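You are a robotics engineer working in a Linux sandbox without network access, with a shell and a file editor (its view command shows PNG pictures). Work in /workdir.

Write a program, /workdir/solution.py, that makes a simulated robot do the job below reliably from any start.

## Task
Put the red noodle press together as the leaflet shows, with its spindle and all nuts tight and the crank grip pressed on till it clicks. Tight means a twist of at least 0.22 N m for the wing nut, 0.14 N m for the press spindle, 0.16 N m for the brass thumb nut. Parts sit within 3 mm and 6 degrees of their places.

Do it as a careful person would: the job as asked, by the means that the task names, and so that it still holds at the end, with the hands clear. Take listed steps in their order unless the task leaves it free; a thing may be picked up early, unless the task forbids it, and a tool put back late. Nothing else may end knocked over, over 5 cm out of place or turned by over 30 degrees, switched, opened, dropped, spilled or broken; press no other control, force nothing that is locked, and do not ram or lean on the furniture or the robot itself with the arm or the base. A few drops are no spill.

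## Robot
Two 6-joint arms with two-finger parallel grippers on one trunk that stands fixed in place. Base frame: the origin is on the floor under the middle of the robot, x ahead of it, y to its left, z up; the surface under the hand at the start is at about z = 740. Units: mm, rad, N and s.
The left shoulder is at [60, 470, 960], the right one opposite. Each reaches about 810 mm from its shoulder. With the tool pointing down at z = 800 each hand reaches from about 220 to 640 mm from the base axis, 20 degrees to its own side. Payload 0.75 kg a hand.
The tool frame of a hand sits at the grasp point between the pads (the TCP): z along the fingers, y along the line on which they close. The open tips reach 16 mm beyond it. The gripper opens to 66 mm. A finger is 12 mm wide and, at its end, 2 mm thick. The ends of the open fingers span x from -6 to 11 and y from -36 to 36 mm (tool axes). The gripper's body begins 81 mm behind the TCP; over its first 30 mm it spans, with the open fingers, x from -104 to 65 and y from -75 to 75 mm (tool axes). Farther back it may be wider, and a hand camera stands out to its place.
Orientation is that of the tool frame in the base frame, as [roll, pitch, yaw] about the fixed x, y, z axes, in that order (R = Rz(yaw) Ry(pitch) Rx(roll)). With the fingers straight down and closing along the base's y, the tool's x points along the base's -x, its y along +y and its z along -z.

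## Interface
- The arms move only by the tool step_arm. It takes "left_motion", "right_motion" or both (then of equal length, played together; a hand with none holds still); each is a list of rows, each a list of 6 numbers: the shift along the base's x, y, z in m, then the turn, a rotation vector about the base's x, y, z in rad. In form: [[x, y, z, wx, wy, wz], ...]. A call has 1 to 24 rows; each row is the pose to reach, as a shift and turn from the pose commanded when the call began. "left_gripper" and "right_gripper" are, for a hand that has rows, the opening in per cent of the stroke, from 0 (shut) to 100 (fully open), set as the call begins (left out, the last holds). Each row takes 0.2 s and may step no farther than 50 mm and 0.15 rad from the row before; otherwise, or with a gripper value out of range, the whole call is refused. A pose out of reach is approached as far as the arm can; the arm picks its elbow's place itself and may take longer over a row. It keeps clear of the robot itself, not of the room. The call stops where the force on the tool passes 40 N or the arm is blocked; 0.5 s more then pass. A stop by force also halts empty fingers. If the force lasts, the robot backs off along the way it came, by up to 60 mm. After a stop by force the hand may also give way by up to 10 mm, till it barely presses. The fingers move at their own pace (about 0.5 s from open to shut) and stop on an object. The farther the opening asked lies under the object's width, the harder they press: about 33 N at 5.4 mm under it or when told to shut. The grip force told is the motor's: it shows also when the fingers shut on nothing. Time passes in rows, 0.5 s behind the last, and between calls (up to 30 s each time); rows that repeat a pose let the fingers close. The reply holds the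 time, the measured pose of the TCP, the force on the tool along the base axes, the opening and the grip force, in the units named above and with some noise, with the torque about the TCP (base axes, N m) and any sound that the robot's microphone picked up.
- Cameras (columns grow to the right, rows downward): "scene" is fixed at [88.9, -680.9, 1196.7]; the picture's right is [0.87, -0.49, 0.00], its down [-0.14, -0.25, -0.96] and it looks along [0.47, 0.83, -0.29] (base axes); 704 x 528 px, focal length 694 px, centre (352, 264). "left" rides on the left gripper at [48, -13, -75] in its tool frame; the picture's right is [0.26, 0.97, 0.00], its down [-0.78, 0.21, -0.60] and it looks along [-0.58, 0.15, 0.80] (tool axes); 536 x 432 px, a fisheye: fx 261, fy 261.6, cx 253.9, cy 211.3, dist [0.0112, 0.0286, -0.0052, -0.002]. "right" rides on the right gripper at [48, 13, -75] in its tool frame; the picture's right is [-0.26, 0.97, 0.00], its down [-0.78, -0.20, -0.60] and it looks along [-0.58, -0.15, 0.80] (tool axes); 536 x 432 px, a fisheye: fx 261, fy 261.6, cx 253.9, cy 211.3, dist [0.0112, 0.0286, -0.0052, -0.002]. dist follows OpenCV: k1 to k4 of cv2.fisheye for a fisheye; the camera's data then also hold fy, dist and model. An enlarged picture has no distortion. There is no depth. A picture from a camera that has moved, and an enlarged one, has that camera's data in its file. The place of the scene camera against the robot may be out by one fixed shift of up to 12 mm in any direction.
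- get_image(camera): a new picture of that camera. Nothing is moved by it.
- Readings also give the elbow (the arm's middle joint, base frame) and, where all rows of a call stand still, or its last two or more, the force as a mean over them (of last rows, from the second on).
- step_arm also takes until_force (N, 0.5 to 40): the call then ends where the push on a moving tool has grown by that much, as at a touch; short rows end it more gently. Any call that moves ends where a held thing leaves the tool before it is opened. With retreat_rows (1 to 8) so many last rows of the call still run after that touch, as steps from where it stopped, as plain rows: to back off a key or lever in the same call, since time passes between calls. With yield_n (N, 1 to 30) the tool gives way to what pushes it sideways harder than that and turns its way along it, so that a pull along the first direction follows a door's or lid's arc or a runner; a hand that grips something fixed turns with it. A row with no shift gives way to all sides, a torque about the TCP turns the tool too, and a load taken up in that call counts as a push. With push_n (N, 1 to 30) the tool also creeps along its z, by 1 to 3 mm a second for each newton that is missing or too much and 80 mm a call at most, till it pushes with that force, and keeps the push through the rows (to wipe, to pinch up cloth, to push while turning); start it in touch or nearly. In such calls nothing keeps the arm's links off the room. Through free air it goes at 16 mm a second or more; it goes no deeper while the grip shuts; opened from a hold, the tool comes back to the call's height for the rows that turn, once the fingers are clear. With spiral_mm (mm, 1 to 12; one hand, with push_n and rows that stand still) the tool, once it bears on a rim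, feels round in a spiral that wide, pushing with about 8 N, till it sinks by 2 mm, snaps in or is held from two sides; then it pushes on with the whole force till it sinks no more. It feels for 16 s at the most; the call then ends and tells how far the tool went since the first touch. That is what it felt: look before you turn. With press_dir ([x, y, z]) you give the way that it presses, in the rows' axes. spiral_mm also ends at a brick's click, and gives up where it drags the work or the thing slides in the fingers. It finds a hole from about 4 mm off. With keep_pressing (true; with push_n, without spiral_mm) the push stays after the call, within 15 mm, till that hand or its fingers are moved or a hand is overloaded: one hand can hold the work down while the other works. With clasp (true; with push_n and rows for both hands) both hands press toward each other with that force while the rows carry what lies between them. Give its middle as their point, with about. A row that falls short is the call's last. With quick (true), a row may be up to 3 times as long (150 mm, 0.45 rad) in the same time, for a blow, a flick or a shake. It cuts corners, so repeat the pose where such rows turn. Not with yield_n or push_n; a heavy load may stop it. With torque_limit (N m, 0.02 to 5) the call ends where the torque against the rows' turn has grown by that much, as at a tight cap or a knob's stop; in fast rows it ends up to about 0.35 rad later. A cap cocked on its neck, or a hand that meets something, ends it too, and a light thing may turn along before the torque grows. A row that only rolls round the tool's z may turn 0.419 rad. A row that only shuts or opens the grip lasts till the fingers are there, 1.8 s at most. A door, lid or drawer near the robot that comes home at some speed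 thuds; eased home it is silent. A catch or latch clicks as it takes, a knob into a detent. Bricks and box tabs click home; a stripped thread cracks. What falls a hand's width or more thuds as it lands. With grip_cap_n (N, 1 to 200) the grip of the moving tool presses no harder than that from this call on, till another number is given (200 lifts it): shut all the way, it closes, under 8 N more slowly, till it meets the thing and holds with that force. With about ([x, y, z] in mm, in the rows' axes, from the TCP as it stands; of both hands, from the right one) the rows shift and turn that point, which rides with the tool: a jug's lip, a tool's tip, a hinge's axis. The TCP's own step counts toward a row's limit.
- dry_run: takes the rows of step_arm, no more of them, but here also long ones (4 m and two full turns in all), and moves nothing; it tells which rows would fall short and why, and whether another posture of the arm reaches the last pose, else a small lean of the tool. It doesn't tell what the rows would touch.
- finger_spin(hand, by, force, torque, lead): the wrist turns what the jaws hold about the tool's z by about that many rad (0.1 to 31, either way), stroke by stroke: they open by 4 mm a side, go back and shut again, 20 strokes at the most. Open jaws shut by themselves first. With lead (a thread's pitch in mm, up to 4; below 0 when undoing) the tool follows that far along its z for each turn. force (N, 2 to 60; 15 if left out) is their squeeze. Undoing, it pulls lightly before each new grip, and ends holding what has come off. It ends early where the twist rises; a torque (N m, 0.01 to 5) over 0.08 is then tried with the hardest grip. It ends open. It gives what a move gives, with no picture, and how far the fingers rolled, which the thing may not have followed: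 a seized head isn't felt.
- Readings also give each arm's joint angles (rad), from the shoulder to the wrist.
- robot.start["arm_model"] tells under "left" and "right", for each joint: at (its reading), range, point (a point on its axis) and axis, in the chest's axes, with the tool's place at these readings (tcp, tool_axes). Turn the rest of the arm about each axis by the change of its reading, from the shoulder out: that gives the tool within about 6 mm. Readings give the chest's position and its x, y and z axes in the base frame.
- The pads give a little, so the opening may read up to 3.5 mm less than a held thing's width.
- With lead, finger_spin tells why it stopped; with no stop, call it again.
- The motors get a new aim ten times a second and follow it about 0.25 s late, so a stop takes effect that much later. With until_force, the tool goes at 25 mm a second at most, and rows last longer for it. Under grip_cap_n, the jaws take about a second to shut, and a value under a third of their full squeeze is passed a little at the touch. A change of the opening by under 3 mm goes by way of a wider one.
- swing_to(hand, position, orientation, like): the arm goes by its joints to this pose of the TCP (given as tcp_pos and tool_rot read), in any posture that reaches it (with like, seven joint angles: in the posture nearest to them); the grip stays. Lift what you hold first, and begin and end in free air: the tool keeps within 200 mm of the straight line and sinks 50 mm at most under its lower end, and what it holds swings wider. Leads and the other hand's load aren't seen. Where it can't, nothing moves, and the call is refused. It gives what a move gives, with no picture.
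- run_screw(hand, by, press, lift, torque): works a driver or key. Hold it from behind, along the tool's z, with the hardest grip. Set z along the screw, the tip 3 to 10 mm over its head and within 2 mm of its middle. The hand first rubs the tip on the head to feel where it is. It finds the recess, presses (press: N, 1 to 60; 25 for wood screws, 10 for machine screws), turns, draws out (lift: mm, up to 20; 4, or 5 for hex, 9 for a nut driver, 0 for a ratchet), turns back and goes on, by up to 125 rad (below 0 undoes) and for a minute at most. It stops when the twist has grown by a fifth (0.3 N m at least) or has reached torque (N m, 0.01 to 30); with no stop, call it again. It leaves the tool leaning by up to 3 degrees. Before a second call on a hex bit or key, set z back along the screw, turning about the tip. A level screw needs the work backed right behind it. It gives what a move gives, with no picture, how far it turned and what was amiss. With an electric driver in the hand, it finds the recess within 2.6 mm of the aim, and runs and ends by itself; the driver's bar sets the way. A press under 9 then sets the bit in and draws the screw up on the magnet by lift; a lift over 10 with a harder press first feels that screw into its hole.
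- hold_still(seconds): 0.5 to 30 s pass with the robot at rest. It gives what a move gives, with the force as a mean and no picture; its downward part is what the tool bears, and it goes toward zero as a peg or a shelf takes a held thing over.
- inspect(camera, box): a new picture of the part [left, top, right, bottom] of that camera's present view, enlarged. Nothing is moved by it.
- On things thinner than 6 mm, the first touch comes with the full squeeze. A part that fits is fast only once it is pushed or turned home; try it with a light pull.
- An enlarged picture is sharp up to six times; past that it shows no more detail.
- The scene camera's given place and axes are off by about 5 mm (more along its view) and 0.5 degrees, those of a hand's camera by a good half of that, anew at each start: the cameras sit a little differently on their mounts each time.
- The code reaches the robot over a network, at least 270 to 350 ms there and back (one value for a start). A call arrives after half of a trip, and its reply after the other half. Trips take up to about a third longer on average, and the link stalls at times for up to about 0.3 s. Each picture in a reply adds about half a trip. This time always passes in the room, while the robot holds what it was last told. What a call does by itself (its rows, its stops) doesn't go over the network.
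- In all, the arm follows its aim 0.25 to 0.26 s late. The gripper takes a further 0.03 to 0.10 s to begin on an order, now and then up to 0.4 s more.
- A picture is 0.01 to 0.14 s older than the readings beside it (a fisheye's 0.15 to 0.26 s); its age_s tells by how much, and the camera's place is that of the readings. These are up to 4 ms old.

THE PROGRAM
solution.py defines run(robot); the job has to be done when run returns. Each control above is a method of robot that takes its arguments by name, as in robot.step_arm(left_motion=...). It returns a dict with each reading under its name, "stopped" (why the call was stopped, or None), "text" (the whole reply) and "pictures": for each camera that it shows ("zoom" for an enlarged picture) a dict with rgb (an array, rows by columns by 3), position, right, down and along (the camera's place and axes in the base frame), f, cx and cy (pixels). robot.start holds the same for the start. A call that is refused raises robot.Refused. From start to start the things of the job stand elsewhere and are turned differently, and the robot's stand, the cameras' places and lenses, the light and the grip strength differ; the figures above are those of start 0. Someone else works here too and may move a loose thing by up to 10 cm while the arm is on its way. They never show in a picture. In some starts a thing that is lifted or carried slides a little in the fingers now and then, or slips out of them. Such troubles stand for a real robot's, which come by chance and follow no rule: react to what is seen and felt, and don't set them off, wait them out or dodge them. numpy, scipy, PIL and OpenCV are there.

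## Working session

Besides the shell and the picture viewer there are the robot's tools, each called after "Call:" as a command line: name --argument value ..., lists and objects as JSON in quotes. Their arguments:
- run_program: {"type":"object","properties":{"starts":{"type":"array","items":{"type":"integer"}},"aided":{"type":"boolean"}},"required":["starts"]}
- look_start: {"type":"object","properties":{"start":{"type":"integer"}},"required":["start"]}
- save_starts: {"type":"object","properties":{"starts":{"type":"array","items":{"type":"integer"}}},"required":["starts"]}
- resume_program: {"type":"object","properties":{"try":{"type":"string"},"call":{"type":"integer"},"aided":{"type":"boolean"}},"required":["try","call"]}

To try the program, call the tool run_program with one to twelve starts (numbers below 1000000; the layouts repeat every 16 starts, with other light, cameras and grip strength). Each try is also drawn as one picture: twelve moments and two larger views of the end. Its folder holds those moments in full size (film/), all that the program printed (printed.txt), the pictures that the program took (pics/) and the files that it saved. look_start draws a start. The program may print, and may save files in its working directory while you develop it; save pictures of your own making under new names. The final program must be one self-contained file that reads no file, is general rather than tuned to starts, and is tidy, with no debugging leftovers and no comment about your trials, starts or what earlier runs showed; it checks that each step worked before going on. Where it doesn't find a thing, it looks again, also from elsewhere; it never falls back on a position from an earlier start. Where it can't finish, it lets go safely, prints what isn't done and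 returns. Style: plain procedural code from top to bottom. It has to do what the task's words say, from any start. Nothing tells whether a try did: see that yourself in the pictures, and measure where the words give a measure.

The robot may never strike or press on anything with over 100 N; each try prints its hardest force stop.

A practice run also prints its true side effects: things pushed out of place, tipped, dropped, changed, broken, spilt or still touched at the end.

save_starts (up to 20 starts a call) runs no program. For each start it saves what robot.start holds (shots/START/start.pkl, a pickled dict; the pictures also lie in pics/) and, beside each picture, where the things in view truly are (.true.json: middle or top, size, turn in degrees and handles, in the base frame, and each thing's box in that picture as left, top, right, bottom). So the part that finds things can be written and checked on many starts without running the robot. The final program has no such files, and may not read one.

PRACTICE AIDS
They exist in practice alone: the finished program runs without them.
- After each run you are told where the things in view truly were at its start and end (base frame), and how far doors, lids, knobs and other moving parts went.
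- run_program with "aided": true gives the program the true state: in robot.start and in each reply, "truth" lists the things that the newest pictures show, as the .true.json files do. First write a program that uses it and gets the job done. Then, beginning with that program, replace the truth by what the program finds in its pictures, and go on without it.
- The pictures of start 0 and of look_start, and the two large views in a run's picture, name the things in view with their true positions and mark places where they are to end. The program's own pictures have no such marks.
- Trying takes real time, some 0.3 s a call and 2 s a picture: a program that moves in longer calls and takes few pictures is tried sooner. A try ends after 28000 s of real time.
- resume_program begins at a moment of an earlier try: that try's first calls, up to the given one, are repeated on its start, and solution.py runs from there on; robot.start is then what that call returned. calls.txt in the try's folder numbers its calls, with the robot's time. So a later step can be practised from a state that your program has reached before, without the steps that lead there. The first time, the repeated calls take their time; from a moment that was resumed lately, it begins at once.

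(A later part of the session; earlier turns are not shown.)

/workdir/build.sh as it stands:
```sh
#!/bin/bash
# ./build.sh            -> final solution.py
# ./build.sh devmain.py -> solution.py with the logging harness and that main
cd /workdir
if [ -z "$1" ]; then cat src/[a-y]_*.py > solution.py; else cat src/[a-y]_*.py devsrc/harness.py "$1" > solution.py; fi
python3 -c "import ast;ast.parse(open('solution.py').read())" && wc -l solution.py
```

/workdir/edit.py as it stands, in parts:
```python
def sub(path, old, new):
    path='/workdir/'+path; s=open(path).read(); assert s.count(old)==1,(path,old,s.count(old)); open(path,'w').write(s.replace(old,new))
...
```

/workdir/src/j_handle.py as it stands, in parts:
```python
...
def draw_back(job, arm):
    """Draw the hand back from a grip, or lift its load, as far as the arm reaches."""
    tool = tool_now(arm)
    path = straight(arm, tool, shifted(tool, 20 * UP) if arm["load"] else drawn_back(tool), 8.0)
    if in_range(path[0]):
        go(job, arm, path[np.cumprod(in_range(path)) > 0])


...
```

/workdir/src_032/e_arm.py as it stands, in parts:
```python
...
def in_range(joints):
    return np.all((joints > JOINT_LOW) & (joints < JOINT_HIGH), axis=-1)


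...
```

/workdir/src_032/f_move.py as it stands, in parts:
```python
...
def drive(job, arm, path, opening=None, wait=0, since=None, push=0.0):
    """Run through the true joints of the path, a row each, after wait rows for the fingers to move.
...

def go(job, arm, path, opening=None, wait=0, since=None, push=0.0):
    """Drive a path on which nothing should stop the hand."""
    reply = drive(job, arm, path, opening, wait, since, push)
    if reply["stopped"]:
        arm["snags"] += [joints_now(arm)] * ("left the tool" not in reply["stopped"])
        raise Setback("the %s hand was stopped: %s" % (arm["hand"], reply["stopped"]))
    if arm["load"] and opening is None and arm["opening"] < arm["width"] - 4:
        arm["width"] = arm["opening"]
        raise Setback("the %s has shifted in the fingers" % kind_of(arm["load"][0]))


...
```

```bash
cd /workdir; ls; ls tries 2>/dev/null | tail -5; diff -r src_032 src
```

```text
bench.py
build.sh
dev.py
devsrc
dry.py
edit.py
ev.sh
lint.py
mc.py
mont.py
pics
plan_view.py
rd.py
runs
shots
solution.py
solution_032.py
src
src_031
src_032
start0
summ.sh
tq.py
diff -r src_032/i_plan.py src/i_plan.py
32c32
<     "wing nut": [((0, 0, 11), 38, 54, [8, 9, 10, 26, 27, 28])],
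---
>     "wing nut": [((0, 0, 8.5), 38, 54, [8, 9, 10, 26, 27, 28])],
88a89,95
> def wings_level(kind, pose):
>     """A fallen wing nut rests on one wing, but is gripped as if both were level; other poses stay as they are."""
>     if kind != "wing nut" or standing(pose):
>         return pose
>     return pose @ turning(2, wrap(np.arctan2(-pose[2, 0], pose[2, 1]), np.pi))
> 
> 
92c99
<     grips = pose @ grip_pose(spot, AZIMUTHS[sides, None], tilts)
---
>     grips = wings_level(kind_of(name), pose) @ grip_pose(spot, AZIMUTHS[sides, None], tilts)
diff -r src_032/j_handle.py src/j_handle.py
21c21
<     for spin in (0, 0.3, -0.3)[:3 if kind in GRIP_SIDES and standing(pose) else 1]:
---
>     for spin in (0, 0.3, -0.3)[:3 if kind in GRIP_SIDES else 1]:
55c55,59
<         return (levelled(pose, spot) if standing(pose) else pose) @ move["grip"]
---
>         if standing(pose):
>             return levelled(pose, spot) @ move["grip"]
>         grip = wings_level(kind, pose) @ move["grip"]
>         dip = rim_of(kind, pose)[:, 2].min() - carry(grip, finger_corners(opening, TIP[2]))[..., 2].min()
>         return shifted(grip, max(dip, 0) * UP)
90c94,95
<             freedom = np.r_[freedom, [np.r_[0, 0, 0, (0.3 if slide else 0.05) * pose[:3, 2]]]]
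---
>             spin = 0.3 if slide or (index and kind == "wing nut") else 0.05
>             freedom = np.r_[freedom, [np.r_[0, 0, 0, spin * pose[:3, 2]]]]
273a279,280
>     if slide < 40:
>         glide(job, arm, shifted(goal, 26 * UP - slide * ahead), 8.0)
diff -r src_032/l_rake.py src/l_rake.py
155c155
<     """Whether the part is handy and, if it is the next one, has a good way to a seat that overhangs no other."""
---
>     """Whether the part is handy and, if it is the next one, has a good way to a seat that is clear of the others."""
158c158
<         if distance_to(bodies_of(job, ["stand", name]), shadow).min() < 5:
---
>         if distance_to(bodies_of(job, ["stand", name]), shadow).min() < 11:
```

```bash
cd /workdir; cat src/i_plan.py
```

```text
# ---------------------------------------------------------------- choosing grips
# A grip is an azimuth in the part's frame and a tilt of the fingers from straight down.

AZIMUTHS = np.arange(36) * 10 * DEG
TILTS = np.array([0, 10, 20, 28, 35, 42, 48, 55, 63]) * DEG
# Where the fingertips' lowest corner goes, the width held, the opening before, and the handiest tilt.
GRIPS = {
    "sieve": ((-68, 0, 3), 13.6, 32, 0.3),
    "die": ((0, 0, 18.3), 41.6, 62, 0.55),
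    "ring": ((0, 0, 1.2), 54, 66, 0.5),
    "barrel": ((0, 0, 45), 52, 66, 0.7),
    "piston": ((0, 0, 23), 42, 56, 0.6),
    "cross head": ((0, 0, 3), 30, 46, 0.5),
    "wing nut": ((0, 0, 2.5), 16, 30, 0.6),
    "spindle": ((0, 0, 85), 28, 44, 0.8),
    "wheel": ((0, 0, 11.5), 26, 40, 0.65),
    "thumb nut": ((0, 0, 7), 27, 41, 0.7),
    "crank grip": ((0, 0, 13), 16, 30, 0.7),
}
# Opening from these parts, the fingers must also clear the wider thing just below them.
WIDER_BELOW = {"die": 54, "piston": 52}
# The grips that a part's shape allows, and the turns of it that its seat allows, in steps of the azimuths.
GRIP_SIDES = {"sieve": [0, 18], "cross head": [9, 27], "wing nut": [34, 35, 0, 1, 2, 16, 17, 18, 19, 20]}
SEAT_TURNS = {"sieve": [0], "cross head": [0, 18], "wheel": [0, 9, 18, 27]}
# Tilts and pinches that serve only to move a part out of an awkward place, or to stand it up.
ANY_TILTS = np.r_[TILTS[1:], np.array([70, 80, 90, 100, 110, 118, 124, 132, 140]) * DEG]
ANY_TILTS = np.r_[-ANY_TILTS[::-1], 0, ANY_TILTS]
PINCHES = {
    "sieve": [((x, 0, 3), 13.6, 32, [0, 18]) for x in (-80, -50)],
    "cross head": [((0, y, 3), 30, 46, [9, 27]) for y in (-35, 35)],
    "die": [((0, 0, 9), 54, 66, list(range(36)))],
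    "wing nut": [((0, 0, 8.5), 38, 54, [8, 9, 10, 26, 27, 28])],
    "wheel": [((-41.5 * np.cos(a), -41.5 * np.sin(a), 2), 7, 22, [(side + 9) % 36, (side + 27) % 36])
              for side, a in enumerate(AZIMUTHS) if side % 9 in (3, 6)],
}


def main_pinch(kind):
    return GRIPS[kind][:3] + (GRIP_SIDES.get(kind, list(range(36))),)


def pinches_of(kind):
    return [main_pinch(kind)] + PINCHES.get(kind, [])


def release_opening(kind, width):
    return min(max(width, WIDER_BELOW.get(kind, 0)) + 9, STROKE)


def grip_pose(spot, azimuth, tilt):
    """The tool's pose in the part's frame, with the pads over the spot."""
    turn, side = heading(azimuth, tilt), np.where(tilt < 0, -1, 1)
    beyond = 5 * np.sin(tilt) - 5.6 * side * np.cos(tilt)
    ahead = np.stack(np.broadcast_arrays(beyond * np.cos(azimuth), beyond * np.sin(azimuth), 0), -1)
    return shifted(turn, spot + ahead - turn[..., :3, :3] @ TIP - 5.6 * side[..., None] * turn[..., :3, 0])


def drawn_back(poses, share=1.0):
    """The tool, drawn back from a grip so that its camera has the part in full view."""
    return shifted(poses, share * (15 * UP - 45 * poses[..., :3, 2]))


def way_costs(job, arm, ways, opening, bodies, costs=0.0):
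    """Add what it costs to go through each list of poses: infinity where the arm can't or would touch something.

    Postures near those in which the arm has been held up cost more.
    """
    joints = joints_for(arm, np.stack(ways))
    able = in_range(joints).all(0) & (abs(np.diff(joints, axis=0)).max((0, -1), initial=0) < 1.2) & np.isfinite(costs)
    room = np.where(able, 24.0, 0)
    for stop in joints:
        able = room > 2
        if able.any():
            room[able] = np.minimum(room[able], clearance(job, arm, stop[able], opening, bodies))
    effort = strain(joints) + sum(4 * np.exp(-(length((joints - snag) * JOINT_REACH) / 60) ** 2) for snag in arm["snags"])
    return np.maximum(costs, np.where(room > 2, effort.max(0) + 6 / np.maximum(room - 1, 1), np.inf))


def lift_for(name):
    return 58 if name == "spindle" else max(30, SEATS[name][2] + 10)


def slant_costs(kind, poses, grips):
    """The fingers close along a level line, but on a round part that lies the line may slant."""
    slant = abs(grips[..., 2, 1])
    return np.where(slant < np.where((poses[..., 2, 2] < 0.5) & (kind not in PERIODS), 0.6, 0.22), 4 * slant ** 2, np.inf)


def wings_level(kind, pose):
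    """A fallen wing nut rests on one wing, but is gripped as if both were level; other poses stay as they are."""
    if kind != "wing nut" or standing(pose):
        return pose
    return pose @ turning(2, wrap(np.arctan2(-pose[2, 0], pose[2, 1]), np.pi))


def table_costs(job, arm, name, pose, pinch, tilts=TILTS):
    """The cost of each grip (azimuth, tilt) for taking the part up from this pose, or putting it down there."""
    (spot, width, opening, sides), others = pinch, bodies_of(job, [name])
    grips = wings_level(kind_of(name), pose) @ grip_pose(spot, AZIMUTHS[sides, None], tilts)
    costs = np.full((36, len(tilts)), np.inf)
    rim = rim_of(kind_of(name), pose)
    lifted = distance_to(others, rim + np.multiply.outer((0, 7, 14, 22), UP)[:, None], 4.0).min(1)
    if rim[:, 2].min() < TABLE + 2 and lifted.min() < min(lifted[0], 2) - 1.5:
        return costs
    costs[sides] = np.where(grips[..., 2, 2] < -0.4, slant_costs(kind_of(name), pose, grips), np.inf)
    costs[sides] = way_costs(job, arm, [drawn_back(grips, share) for share in (0, 0.3, 0.6, 1)], opening,
                             others + [(SHAPES[kind_of(name)], pose)], costs[sides])
    costs[sides] = way_costs(job, arm, [shifted(grips, lift_for(name) * UP)], width, others, costs[sides])
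    return costs


def seat_of(job, name):
    """The part's pose on the finished press, before any turn about its own axis."""
    mate, spot, _ = SEATS[name]
    pose = job["things"][mate]
    return upright(*carry(pose, spot), yaw_of(pose))


def seat_turns(kind, seat):
    """The turns that the part may have in its seat; the wheel's pin mustn't end at the back, beyond the hands' reach."""
    return [turn for turn in SEAT_TURNS.get(kind, range(36))
            if kind != "wheel" or np.cos(yaw_of(seat) + AZIMUTHS[turn]) < 0.75]


def stroke_room(costs, most):
    """For each azimuth, by how many steps the hand can turn clockwise from there."""
    able = np.isfinite(costs)
    return np.cumprod([np.roll(able, steps, 0) for steps in range(most + 1)], 0).sum(0) - 1


def seat_costs(job, arm, name):
    """The cost of each grip, told in the seat's frame, for bringing the part to its seat and leaving it there."""
    kind, bodies, width = kind_of(name), bodies_of(job, [name]), GRIPS[kind_of(name)][1]
    grips = seat_of(job, name) @ grip_pose(GRIPS[kind][0], AZIMUTHS[:, None], TILTS)
    above = shifted(grips, (26 if name == "sieve" else SEATS[name][2] + 12) * UP)
    sight = (above[..., None, :3, :] @ np.array([(x, 0, z, 1) for x in (0, 30) for z in (-30, -45, -60, -75)])[..., None])
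    costs = np.where(distance_to(bodies, sight[..., 0], 20.0).min(-1) > 14, 0, np.inf)
    way_out = [grips, drawn_back(grips, 0.5), drawn_back(grips)]
    costs = way_costs(job, arm, way_out, release_opening(kind, width), bodies, costs)
    if kind in THREADS:
        costs = costs + 0.25 * (10 - stroke_room(costs, 10))
    back = above[..., :3, 0] * (1, 1, 0)
    back /= length(back)[..., None]
    swept = rim_of(kind, seat_of(job, name)) + (above - grips)[0, 0, :3, 3] + np.multiply.outer((20, 45), back[:, :1])
    blocked = (distance_to(bodies, swept, 9.0).min((0, 2)) < 4) | (name == "sieve")
    costs = np.min([way_costs(job, arm, [shifted(above, far * way) for far in (0, 20, 45, 80)], width, bodies, start)
                    for way, start in ((-job["things"]["stand"][:3, 0], costs),
                                       (back, np.where(blocked[:, None], np.inf, costs)))], 0)
    return costs + 1.5 * (TILTS - GRIPS[kind][3]) ** 2


def best_match(taking, leaving, turns):
    """The cheapest (cost, azimuth's index, tilt's index, turn) that both takes a part up and leaves it, so turned."""
    totals = np.stack([taking + np.roll(leaving, -turn, 0) for turn in turns], -1)
    side, tilt, turn = np.unravel_index(totals.argmin(), totals.shape)
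    return totals.min(), side, tilt, AZIMUTHS[turns[turn]]


def free_places(job, name, fallen=False):
    """Poses among the parts on the table in which this one can be put down for a moment, the roomiest first."""
    kind, stand, others = kind_of(name), job["things"]["stand"], bodies_of(job, [name])
    if name == "spindle" and not fallen:
        return [shifted(job["things"]["block"], 4 * UP)]
    spots = table_grid(-240, -80, -190, 200, 20.0) - TABLE * UP
    spots = carry(stand, spots[(abs(spots[:, 1]) > 100) | (name == "sieve" or "sieve" in job["fitted"])])
    room = np.min([distance_to(others, spots + z * UP) for z in (5, 60)], 0)
    liking, places = np.minimum(room, 80) - 0.05 * length(spots - spots.mean(0)), []
    yaws = np.array([-40, 40, 0, -80, 80]) * DEG if kind in GRIP_SIDES else np.zeros(1)
    turns = lying(kind, AZIMUTHS[::4]) if fallen else turning(2, yaws - np.pi / 2 * (kind == "cross head"))
    for _ in range(14):
        spot = spots[liking.argmax()]
        liking[length(spots - spot) < 45] = -np.inf
        for pose in shifted(turns, spot):
            rim = rim_of(kind, pose)
            if distance_to(others, rim).min() > 12 and carry(inverse(stand), rim)[:, 0].min() > -280:
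                places.append(pose)
    return places


def spare_place(job, arm):
    """The handiest free pose on the table for the held part, gripped as it is."""
    name, held = arm["load"]
    kind = kind_of(name)
    for fallen in (False, True)[:1 + (kind in FALLEN)]:
        places = np.reshape(free_places(job, name, fallen), (-1, 1, 4, 4))
        poses = (places @ turning(2, AZIMUTHS[table_turns(kind)])).reshape(-1, 4, 4)
        grips = poses @ inverse(held)
        costs = way_costs(job, arm, [grips, drawn_back(grips), shifted(grips, lift_for(name) * UP)], arm["pinch"][2],
                          bodies_of(job), slant_costs(kind, poses, grips))
        if np.isfinite(costs).any():
            return poses[costs.argmin()]
    raise Setback("there is no place to put the %s down" % kind)


def cheapest(moves):
    return min(moves + [{"cost": np.inf}], key=lambda move: move["cost"])


def table_turns(kind):
    """The turns, in steps of the azimuths, by which a part may be put down otherwise than planned."""
    return [0] if kind == "sieve" else [0, 18] if kind in GRIP_SIDES else list(range(36))


def best_move(job, name, start, end, pinch, tilts, turns, leaving=None):
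    """The cheapest way to move the part between two poses with one grip."""
    moves = []
    for hand, arm in job["arms"].items():
        taking = table_costs(job, arm, name, start, pinch, tilts)
        if np.isfinite(taking).any():
            placing = leaving[hand] if leaving else table_costs(job, arm, name, end, pinch, tilts) + 0.5 * abs(tilts)
            cost, side, tilt, turn = best_match(taking, placing, turns)
            moves.append({"cost": cost, "name": name, "arm": arm, "pinch": pinch, "pose": end @ turning(2, turn),
                          "grip": grip_pose(pinch[0], AZIMUTHS[side], tilts[tilt]), "final": bool(leaving)})
    return cheapest(moves)


def aside_move(job, name):
    """The cheapest move that puts a part down in a free place: upright, or else lying so that it can be stood up."""
    kind, pose = kind_of(name), job["things"][name]
    stops = free_places(job, name)[:12]

    def move_between(start, ends):
        return cheapest([best_move(job, name, start, end, pinch, TILTS if standing(pose) else ANY_TILTS, table_turns(kind))
                         for end in ends for pinch in pinches_of(kind)])

    best = move_between(pose, stops)
    if best["cost"] > 6 and not standing(pose):
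        for stop in free_places(job, name, True)[:45]:
            move = move_between(pose, [stop])
            if move["cost"] + 3 < best["cost"]:
                best = cheapest([best, {**move, "cost": move["cost"] + move_between(stop, stops[:2])["cost"]}])
            if best["cost"] < 6:
                break
    return best


def plan_move(job, name):
    """The next move toward the part's seat: straight there, or to a place where a better grip can be had."""
    kind, pose, seat = kind_of(name), job["things"][name], seat_of(job, name)
    if not standing(pose):
        return aside_move(job, name)
    leaving = {hand: seat_costs(job, arm, name) for hand, arm in job["arms"].items()}
    stops, onward = free_places(job, name), {}

    def to_seat(start):
        return best_move(job, name, start, seat, main_pinch(kind), TILTS, seat_turns(kind, seat), leaving)

    best = to_seat(pose)
    for pinch, tilts in [(main_pinch(kind), TILTS)] + [(pinch, ANY_TILTS) for pinch in pinches_of(kind)]:
        least = min(table_costs(job, arm, name, pose, pinch, tilts).min() for arm in job["arms"].values())
        least += np.min(list(leaving.values())) + 3
        for index, stop in enumerate(stops):
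            if best["cost"] <= least:
                break
            if index not in onward:
                onward[index] = to_seat(stop)["cost"] + 1.5
            if onward[index] < best["cost"]:
                move = best_move(job, name, pose, stop, pinch, tilts, table_turns(kind))
                best = cheapest([best, {**move, "cost": move["cost"] + onward[index]}])
        if best["cost"] < 9:
            break
    return best
```

```bash
cd /workdir; python3 - <<'E'
from edit import *
sub('src/f_move.py','''def go(job, arm, path, opening=None, wait=0, since=None, push=0.0):
    """Drive a path on which nothing should stop the hand."""
    reply = drive(job, arm, path, opening, wait, since, push)
    if reply["stopped"]:
''','''def go(job, arm, path, opening=None, wait=0, since=None, push=0.0, excused=None):
    """Drive a path on which nothing should stop the hand, save for the excused reason."""
    reply = drive(job, arm, path, opening, wait, since, push)
    if reply["stopped"] and reply["stopped"] != excused:
''')
sub('src/j_handle.py','''        go(job, arm, path[np.cumprod(in_range(path)) > 0])
''','''        go(job, arm, path[np.cumprod(in_range(path)) > 0], excused="out of reach")
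''')
E
ls runs | grep 033; for s in 173 158; do echo == $s; grep -v '^ *$' runs/033_start$s/printed.txt | cut -c1-190 | tail -70; done
```

```text
033_start129
033_start136
033_start158
033_start173
== 173
 standing(job["things"][name]):
                         ~~~~~~~~~~~~~^^^^^^
KeyError: 'wing nut 2'
== 158
ed in row 15 (right hand): the held thing left the tool; the commanded pose is now the measured one
```

```bash
cd /workdir; grep -h "wing nut" runs/03[01]_start*/printed.txt | grep -i "take" | cut -c1-160 | head -70; sed -n 1,200p src/c_*.py | grep -n -i -A8 "wing" | head -80
```

```text
(no output)
```

```bash
cd /workdir; ls runs/033_start173 runs/031_start144 | head -60; cat summ.sh; cat devsrc/harness.py | head -120; cat devsrc/wing.py
```

```text
runs/031_start144:
calls.txt
film
film.png
fits
job_barrel.pkl
job_crankgrip.pkl
job_crosshead.pkl
job_die.pkl
job_piston.pkl
job_ring.pkl
job_sieve.pkl
job_spindle.pkl
job_survey.pkl
job_thumbnut.pkl
job_wheel.pkl
job_wingnut1.pkl
job_wingnut2.pkl
log.txt
pics
printed.txt
solution.py
trace.pkl

runs/033_start173:
calls.txt
film
film.png
fits
log.txt
pics
printed.txt
solution.py
trace.pkl
#!/bin/bash
# ./summ.sh 025  -> one block per start: setbacks, stops, last saved part
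for d in /workdir/runs/$1_*; do echo "## $(basename $d) last: $(grep '== saved' $d/log.txt | tail -1 | awk '{print $5,$8,$2}') $(grep END $d/log.txt | cut -c1-26)"; grep -E "PRINT|STOPPED|Error" $d/log.txt | sed 's/stopped in row//; s/; the commanded.*//' | cut -c1-${2:-130} | head -${3:-9}; done


# ================================================================ DEV HARNESS
import pickle, time, traceback, os
np.set_printoptions(suppress=True, linewidth=220, precision=2)
DEV = {"calls": 0, "views": [], "clock": 0, "shots": 0, "truth": None, "readings": [], "overlay": True}
def log(*a):
    with open("log.txt", "a") as f: print("%4d %6.1f" % (DEV["calls"], DEV["clock"]), *a, file=f)
class Tap:
    def __init__(self, robot): self.robot, self.start, self.Refused = robot, robot.start, robot.Refused
    def __getattr__(self, name):
        def call(**k):
            DEV["calls"] += 1
            r = getattr(self.robot, name)(**k)
            DEV["clock"] = r.get("clock", DEV["clock"])
            if r.get("truth"): DEV["truth"] = r["truth"]
            if name not in ("inspect", "get_image", "dry_run"):
                DEV["readings"].append((DEV["calls"], name, k, {a: b for a, b in r.items() if a not in ("pictures", "truth")}))
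                if r.get("stopped"): log("STOPPED", r["stopped"])
                for key in r:
                    if "sound" in key or "hear" in key: log("SOUND", key, r[key])
            return r
        return call
def overlay(view, bodies, others=(), label="", before=None):
    im = np.ascontiguousarray((255 * (view["rgb"][:, :, ::-1] / 255.) ** 0.8).astype(np.uint8))
    s = 1.5
    im = cv2.resize(im, None, fx=s, fy=s, interpolation=cv2.INTER_CUBIC)
    for bs, col, n in ((before, (0, 0, 255), 150), (bodies, (0, 255, 0), 350)):
        if bs:
            P, T = visible_edges(view, bs, others, count=n)
            for u in (project(view, P) + 0.5) * s - 0.5: cv2.circle(im, tuple(int(round(a * 4)) for a in u), 3, col, -1, cv2.LINE_AA, 2)
    cv2.putText(im, "%d %s" % (view.get("call", 0), label), (5, 22), 0, 0.7, (255, 255, 0), 2)
    os.makedirs("fits", exist_ok=True)
    DEV["shots"] += 1
    cv2.imwrite("fits/%04d_%03d.jpg" % (view.get("call", 0), DEV["shots"] % 1000), im, [1, 85])
_prepare = prepare
def prepare(picture):
    view = _prepare(picture); view["call"] = DEV["calls"]; DEV["views"].append(view)
    if len(DEV["views"]) > 8: DEV["views"][-8] = slim(DEV["views"][-8])
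    return view
def slim(view): return {k: v for k, v in view.items() if k not in ("rgb", "tone") and not isinstance(k, tuple)}
_locate = locate
def locate(view, bodies, pivot, freedom, others=(), *a, **k):
    result = _locate(view, bodies, pivot, freedom, others, *a, **k)
    if DEV["overlay"]:
        m = result[0]
        overlay(view, [(b, m @ p) for b, p in bodies], others, "%.2f %s %s" % (result[1], (carry(m, pivot) - pivot).round(1), (rotation_vector(m) * 1000).round()), bodies)
    return result
def dump(job, name):
    DEV["views"][:] = [slim(v) for v in DEV["views"]]
    state = {k: v for k, v in job.items() if k not in ("robot", "views")}
    pickle.dump({"job": state, "calls": DEV["calls"]}, open("job_%s.pkl" % name, "wb"))
    pickle.dump({"views": DEV["views"], "readings": DEV["readings"]}, open("trace.pkl", "wb"))
    log("== saved", name, "at call", DEV["calls"])
def restore(robot, path):
    saved = pickle.load(open(path, "rb"))
    job = saved["job"]; job["robot"] = robot; DEV["calls"] = saved["calls"]
    job.setdefault("chance", np.random.default_rng(0)); job.setdefault("cleared", []); job.setdefault("misses", []); job.setdefault("touched", set())
    for arm in job["arms"].values(): arm.setdefault("sightings", [])
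    return job
def guarded(main):
    def run(robot):
        DEV["truth"] = robot.start.get("truth")
        try: main(Tap(robot))
        except Exception:
            log(traceback.format_exc()); _print(traceback.format_exc()[-100:])
        pickle.dump({"views": [slim(v) for v in DEV["views"]], "readings": DEV["readings"]}, open("trace.pkl", "wb"))
    return run

def spy(name, show):
    inner = globals()[name]
    def outer(*a, **k):
        result = inner(*a, **k)
        try: log(" ", name, show(result, *a, **k))
        except Exception as e: log("spy error", name, repr(e))
        return result
    globals()[name] = outer
def r1(x): return np.round(np.asarray(x, float), 1).tolist()
def pose6(p): return "%s %s" % (r1(p[:3, 3]), r1(rotation_vector(p) / DEG))
spy("settle", lambda r, job, arm, pose, within, *a: "miss %.2f/%.1f F%s" % (length((tool_now(arm) - pose)[:3, 3]), within, r1(arm["force"])))
spy("lower", lambda r, job, arm, goal, a, b: "%.1f>%.1f behind %.1f side %s F%s" % (a, b, r, r1((tool_now(arm) @ arm["load"][1] - goal @ arm["load"][1])[:2, 3]), r1(arm["force"])))
spy("feel_round", lambda r, job, arm, goal, a, b: "r%.1f behind %.1f side %s F%s" % (b, r, r1((tool_now(arm) @ arm["load"][1] - goal @ arm["load"][1])[:2, 3]), r1(arm["force"])))
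spy("set_grip", lambda r, job, arm, o: "%s -> %s" % (o, arm["opening"]))
spy("sight_seated", lambda r, job, arm, name: "%s %s %s lean %.1f yaw %.1f %s" % (name, r, r1((job["things"][name] - seat_of(job, name))[:3, 3]), lean_of(job["things"][name]) / DEG, yaw_of(inverse(seat_of(job, name)) @ job["things"][name]) / DEG, truth_now(job, kind_of(name))))
_take = take
def take(job, r):
    log("TAKE %s cost %.1f %s z%s at %s to %s %s" % (r["name"], r["cost"], r["arm"]["hand"], r1((job["things"][r["name"]] @ r["grip"])[:3, 2]), pose6(job["things"][r["name"]]), pose6(r["pose"]), r["final"]))
    return _take(job, r)
spy("follow", lambda r, job, arm, name, shift: "%s shift %s now %s handy %s" % (name, r1(shift), pose6(job["things"][name]), handy(job, name)))
spy("find_again", lambda r, job, name: "%s %s" % (name, pose6(job["things"][name]) if name in job["things"] else None))
_locate2 = locate
def locate(view, bodies, pivot, *a, **k):
    import sys
    r = _locate2(view, bodies, pivot, *a, **k)
    log("    fit in", sys._getframe(1).f_code.co_name, "%.2f" % r[1], r1(carry(r[0], pivot) - pivot), r1(rotation_vector(r[0]) / DEG), "sd", r1(np.sqrt(np.diag(r[2]))[:3]))
    return r
def show_truth(word):
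    for t in DEV["truth"] or []:
        if word in t["name"]: log("    TRUTH", t["name"], t["centre"], t["yaw"], t["tilt"], t["foot_top_z"])
def truth_now(job, word):
    if DEV["truth"] is None: return ""
    job["robot"].get_image(camera="scene")
    return [(t["foot_top_z"][0], t["yaw"], t["tilt"]) for t in DEV["truth"] if word in t["name"] and t["centre"][2] > 850]
spy("turn", lambda r, job, arm, kind, start, axis, angle, *a: "%.0f F%s Mz%.2f w%.1f dz%.1f %s" % (angle / DEG, r1(arm["force"]), arm["moment"][2], arm["opening"], (tool_now(arm) - r)[2, 3], truth_now(job, kind) if DEV.get("turns") and angle > 0.2 else ""))
spy("sight_on_thread", lambda r, job, arm, name, pose: "%s yaw %.0f" % (r1((r - seat_of(job, name))[:3, 3]), yaw_of(r) / DEG))
spy("stroke_ranges", lambda r, *a: {k: r1(np.array(v) / DEG) for k, v in r.items()})
_add_part = add_part
def add_part(job, name):
    _add_part(job, name)
    dump(job, name.replace(" ", ""))
def go_on(robot, job):
    g = globals(); g["start_job"] = lambda robot: job; g["survey"] = lambda job: None
    _run(robot)
_run = run
_print = print
def print(*a, **k):
    if k: return _print(*a, **k)
    log("PRINT", *a)
    if "Not done" in str(a[0])[:8] or "The noodle" in str(a[0]): return _print(str(a[0])[:40])
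    DEV.setdefault("said", []).append(str(a[0]).split(":")[0])


def lay_down(job, name):
    stops = free_places(job, name, True)[:27]
    job["chance"].shuffle(stops)
    for stop in stops:
        move = best_move(job, name, job["things"][name], stop, PINCHES["wing nut"][0], ANY_TILTS, [0, 18])
        if move["cost"] < 5:
            return move


def run(robot):
    job = start_job(robot)
    job["chance"] = np.random.default_rng(int(abs(robot.start["left_tcp_pos"][0]) * 10))
    survey(job)
    for name in ("wing nut 1", "wing nut 2"):
        move = lay_down(job, name)
        if not move:
            continue
        troubled = False
        for step in range(7):
            try:
                if troubled:
                    recover(job, False)
                troubled = False
                if not carrier(job):
                    if step and standing(job["things"][name]):
                        print(name, "STANDS after", step)
                        break
                    take(job, aside_move(job, name) if step else move)
                if carrier(job):
                    put_down(job, carrier(job), job["move"]["pose"])
                    if step == 0 and name[-1] == "2":
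                        job["move"] = {"name": name}
                        find_again(job, name)
            except Setback as e:
                print(name, step, str(e)[:70])
                troubled = True
        if name in job["things"] and not carrier(job):
            move = aside_move(job, name)
            travel(job, move["arm"], drawn_back(job["things"][name] @ move["grip"]), move["pinch"][2])
            print(name, "seen", sight_part(job, move["arm"], name))
    clear_hands(job)
run = guarded(run)
DEV["patience"] = 20
```

```bash
cd /workdir; for s in 173 158 136 129; do echo == $s; grep -E "TAKE|PRINT|STOPPED|set_grip" runs/033_start$s/log.txt | cut -c1-200 | head -40; done; echo; echo standing tip grips in earlier runs; grep -h -A12 "TAKE wing nut.*False" runs/0{29,30,31}_start*/log.txt | grep -E "TAKE|set_grip" | cut -c1-170 | head -40
```

```text
== 173
  42  100.6 TAKE wing nut 1 cost 3.7 left z[0.7, 0.1, -0.7] at [409.9, 68.4, 740.0] [0.0, 0.0, 84.5] to [382.1, -31.7, 748.0] [77.6, -54.3, -54.3] False
  50  119.7   set_grip 0 -> 38.5
  58  140.1 TAKE wing nut 1 cost 2.5 right z[0.7, 0.3, -0.7] at [382.1, -31.7, 748.0] [77.6, -54.3, -54.3] to [292.4, -114.8, 740.0] [0.0, 0.0, 0.0] False
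  70  164.0   set_grip 0 -> 37.4
  71  165.6 STOPPED stopped in row 4 (right hand): the held thing left the tool; the commanded pose is now the measured one
  71  165.6 PRINT wing nut 1 1 the right hand was stopped: stopped in row 4 (right hand): the held th
 104  253.1 TAKE wing nut 1 cost 2.4 left z[0.7, -0.2, -0.7] at [399.6, -47.3, 748.1] [57.8, -79.1, -65.8] to [372.7, -35.1, 740.0] [0.0, 0.0, 0.0] False
 112  270.9   set_grip 0 -> 37.8
 123  292.0 PRINT wing nut 1 STANDS after 3
 126  303.2 PRINT wing nut 1 seen True
 126  303.2 TAKE wing nut 2 cost 3.4 left z[0.7, -0.3, -0.7] at [371.4, -123.3, 740.0] [0.0, 0.0, 67.4] to [372.1, 234.7, 748.0] [89.8, 7.9, 7.9] False
 136  324.5   set_grip 0 -> 38.5
 172  419.2 TAKE wing nut 2 cost 4.0 left z[0.1, 0.8, -0.7] at [371.6, 232.4, 747.8] [90.0, -4.7, 18.7] to [332.4, -115.0, 740.0] [0.0, 0.0, 0.0] False
 183  440.5   set_grip 0 -> 38.1
 185  446.6 STOPPED stopped in row 17 (left hand): the held thing left the tool; the commanded pose is now the measured one
 185  446.6 PRINT wing nut 2 1 the left hand was stopped: stopped in row 17 (left hand): the held thi
== 158
  29   50.8 TAKE wing nut 1 cost 2.6 right z[0.6, -0.4, -0.7] at [345.2, -183.4, 740.0] [0.0, 0.0, 55.6] to [347.8, -169.9, 748.0] [10.7, 122.0, 122.0] False
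  35   92.8   set_grip 0 -> 38.8
  45  113.5 TAKE wing nut 1 cost 2.3 right z[-0.1, -0.6, -0.8] at [347.8, -169.9, 748.0] [10.7, 122.0, 122.0] to [269.5, -160.9, 740.0] [0.0, 0.0, 0.0] False
  51  123.9   set_grip 0 -> 38.1
  60  143.4 PRINT wing nut 1 STANDS after 2
  61  148.4 STOPPED stopped in row 15 (right hand): the held thing left the tool; the commanded pose is now the measured one
== 136
  44  107.0 TAKE wing nut 1 cost 4.1 left z[0.5, -0.5, -0.7] at [389.4, 262.0, 740.0] [0.0, 0.0, 47.7] to [313.3, 38.3, 748.0] [10.7, 122.0, 122.0] False
  55  127.0   set_grip 0 -> 38.7
  67  152.3 TAKE wing nut 1 cost 2.2 left z[-0.1, -0.7, -0.7] at [313.3, 38.3, 748.0] [10.7, 122.0, 122.0] to [394.9, 288.2, 740.0] [0.0, 0.0, -40.0] False
  75  164.1   set_grip 0 -> 38.0
  86  187.4 PRINT wing nut 1 STANDS after 2
  88  193.0 PRINT wing nut 1 seen True
== 129
  35   84.8 TAKE wing nut 1 cost 3.6 right z[0.6, 0.5, -0.7] at [339.9, 43.4, 740.0] [0.0, 0.0, 130.5] to [333.8, 90.2, 748.0] [89.8, 7.9, 7.9] False
  41   96.2   set_grip 0 -> 38.4
  53  119.8 TAKE wing nut 1 cost 2.2 right z[-0.1, 0.7, -0.7] at [333.8, 90.2, 748.0] [89.8, 7.9, 7.9] to [271.7, -218.9, 740.0] [0.0, 0.0, 0.0] False
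  64  140.0   set_grip 0 -> 37.6
  77  161.3 PRINT wing nut 1 STANDS after 2
  79  165.1 PRINT wing nut 1 seen True
  79  165.1 TAKE wing nut 2 cost 4.6 right z[-0.5, -0.4, -0.7] at [311.3, -161.6, 740.0] [0.0, 0.0, 128.0] to [265.1, -132.5, 748.0] [-45.5, 97.5, -97.5] False
  85  175.3   set_grip 0 -> 38.4
 120  270.1 TAKE wing nut 2 cost 2.4 right z[-0.7, 0.3, -0.7] at [266.2, -130.4, 748.0] [75.5, 50.8, 25.3] to [352.0, -199.9, 740.0] [0.0, 0.0, 40.0] False
 131  290.8   set_grip 0 -> 38.0
 139  308.4 PRINT wing nut 2 1 the right hand was stopped: out of reach
 140  309.4 PRINT wing nut 2 2 the right hand was stopped: out of reach
 141  310.4 PRINT wing nut 2 3 the right hand was stopped: out of reach
 142  311.5 PRINT wing nut 2 4 the right hand was stopped: out of reach
 143  312.6 PRINT wing nut 2 5 the right hand was stopped: out of reach
 144  313.6 PRINT wing nut 2 6 the right hand was stopped: out of reach
 146  320.2 PRINT wing nut 2 seen True

standing tip grips in earlier runs
 225  455.1 TAKE wing nut 1 cost 5.9 right z[0.0, 0.0, -1.0] at [494.2, -91.9, 740.0] [0.0, 0.0, 97.0] to [326.5, -62.3, 740.0] [0.0, 0.0, 80.0] False
 233  486.3   set_grip 0 -> 14.4
  34   80.7 TAKE wing nut 1 cost 3.0 left z[0.2, -0.0, -1.0] at [441.2, 96.1, 740.0] [0.0, 0.0, 160.3] to [273.7, -72.6, 740.0] [0.0, 0.0, 80.0] False
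  45  105.0   set_grip 0 -> 14.5
  54  121.6 TAKE sieve cost 1.4 left z[0.0, 0.2, -1.0] at [352.9, 117.2, 740.0] [0.0, 0.0, 74.5] to [513.3, 78.2, 748.0] [0.0, 0.0, 0.2] True
 336  746.4 TAKE wing nut 1 cost 3.1 left z[0.2, -0.7, -0.7] at [381.0, 69.0, 748.1] [-28.5, 119.8, 122.6] to [325.6, 67.8, 740.0] [0.0, 0.0, 100.0] False
 348  770.5   set_grip 0 -> 38.4
 162  339.4 TAKE wing nut 1 cost 5.1 right z[0.0, 0.0, -1.0] at [345.7, -182.4, 740.0] [0.0, 0.0, 55.6] to [288.8, -20.7, 740.0] [0.0, 0.0, 40.0] False
 169  358.6   set_grip 0 -> 14.6
 177  371.4 TAKE wing nut 1 cost 2.3 left z[-0.4, -0.4, -0.8] at [291.1, -17.6, 740.0] [0.0, 0.0, 40.2] to [507.4, 89.9, 956.2] [0.0, 0.0, 160.7] True
 263  553.6 TAKE wing nut 2 cost 7.2 right z[0.5, 0.1, -0.9] at [558.5, -47.0, 740.0] [0.0, 0.0, 169.9] to [370.8, 47.0, 740.0] [0.0, 0.0, 180.0] False
 270  581.0   set_grip 0 -> 13.9
 278  597.3 TAKE wing nut 2 cost 2.3 left z[0.5, 0.0, -0.9] at [373.3, 51.6, 740.0] [-0.0, -0.0, -179.8] to [511.0, 118.7, 956.2] [0.0, 0.0, 179.9] True
  28   54.2 TAKE wing nut 1 cost 3.0 left z[0.2, -0.0, -1.0] at [440.8, 98.0, 740.0] [0.0, 0.0, 160.7] to [273.5, -70.8, 740.0] [0.0, 0.0, 80.0] False
  35  100.4   set_grip 0 -> 14.7
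 361  878.6 TAKE wing nut 2 cost 6.5 right z[0.0, 0.2, -1.0] at [515.4, -63.8, 740.0] [0.0, 0.0, 169.3] to [331.3, 6.4, 740.0] [0.0, 0.0, 180.0] False
 369  900.0   set_grip 0 -> 38.2
 377  915.7 TAKE wing nut 2 cost 2.3 left z[0.5, -0.1, -0.9] at [331.8, 8.0, 740.0] [0.0, 0.0, 179.8] to [511.5, 118.1, 956.2] [-0.0, -0.0, -170.1] True
 176  344.6 TAKE wing nut 1 cost 5.9 right z[0.0, 0.0, -1.0] at [493.9, -90.8, 740.0] [0.0, 0.0, 97.3] to [326.2, -62.0, 740.0] [0.0, 0.0, 80.0] False
 184  384.6   set_grip 0 -> 14.6
  28   55.6 TAKE wing nut 1 cost 3.0 left z[0.2, -0.0, -1.0] at [440.8, 97.5, 740.0] [0.0, 0.0, 160.3] to [273.5, -71.2, 740.0] [0.0, 0.0, 80.0] False
  35  102.3   set_grip 0 -> 14.7
  45  121.2 TAKE sieve cost 1.4 left z[0.0, 0.2, -1.0] at [352.1, 116.4, 740.0] [0.0, 0.0, 74.6] to [513.1, 79.5, 748.0] [0.0, 0.0, 0.2] True
 165  345.0 TAKE wing nut 1 cost 5.1 right z[0.0, 0.0, -1.0] at [345.9, -183.5, 740.0] [0.0, 0.0, 56.0] to [288.7, -20.8, 740.0] [0.0, 0.0, 40.0] False
 174  368.9   set_grip 0 -> 15.0
 183  383.2 TAKE wing nut 1 cost 2.3 left z[-0.4, -0.4, -0.8] at [290.8, -20.3, 740.0] [0.0, 0.0, 40.1] to [507.5, 89.6, 956.2] [0.0, 0.0, 170.6] True
 269  618.3 TAKE wing nut 2 cost 7.3 right z[0.5, 0.0, -0.9] at [558.2, -47.0, 740.0] [0.0, 0.0, 163.3] to [370.1, 47.2, 740.0] [0.0, 0.0, 180.0] False
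 277  652.0   set_grip 0 -> 14.0
```

```bash
cd /workdir; ./build.sh; python3 - < lint.py; awk 'length>125' solution.py | wc -l; grep -n -i -E "truth|pickle|open\(|debug|start [0-9]|run 0" solution.py; timeout 200 python3 dry.py 7 2>&1 | tail -8; ./build.sh; rm -rf src_034; cp -r src src_034; cp solution.py solution_034.py
```

```text
2395 solution.py
unused ['run']
longest line 125
0
7 29s  |spe [2.0]wh@r38/20:4.2 [0.9]l-30/63:11.9 th(611,68) th(591,96) th(588,131) th(603,162) [0.7]th@l-69/28:1.7 [0.9]l-40/48:1.2 l115/r50 |whl [2.0]l-120/35:2.6
2395 solution.py
```

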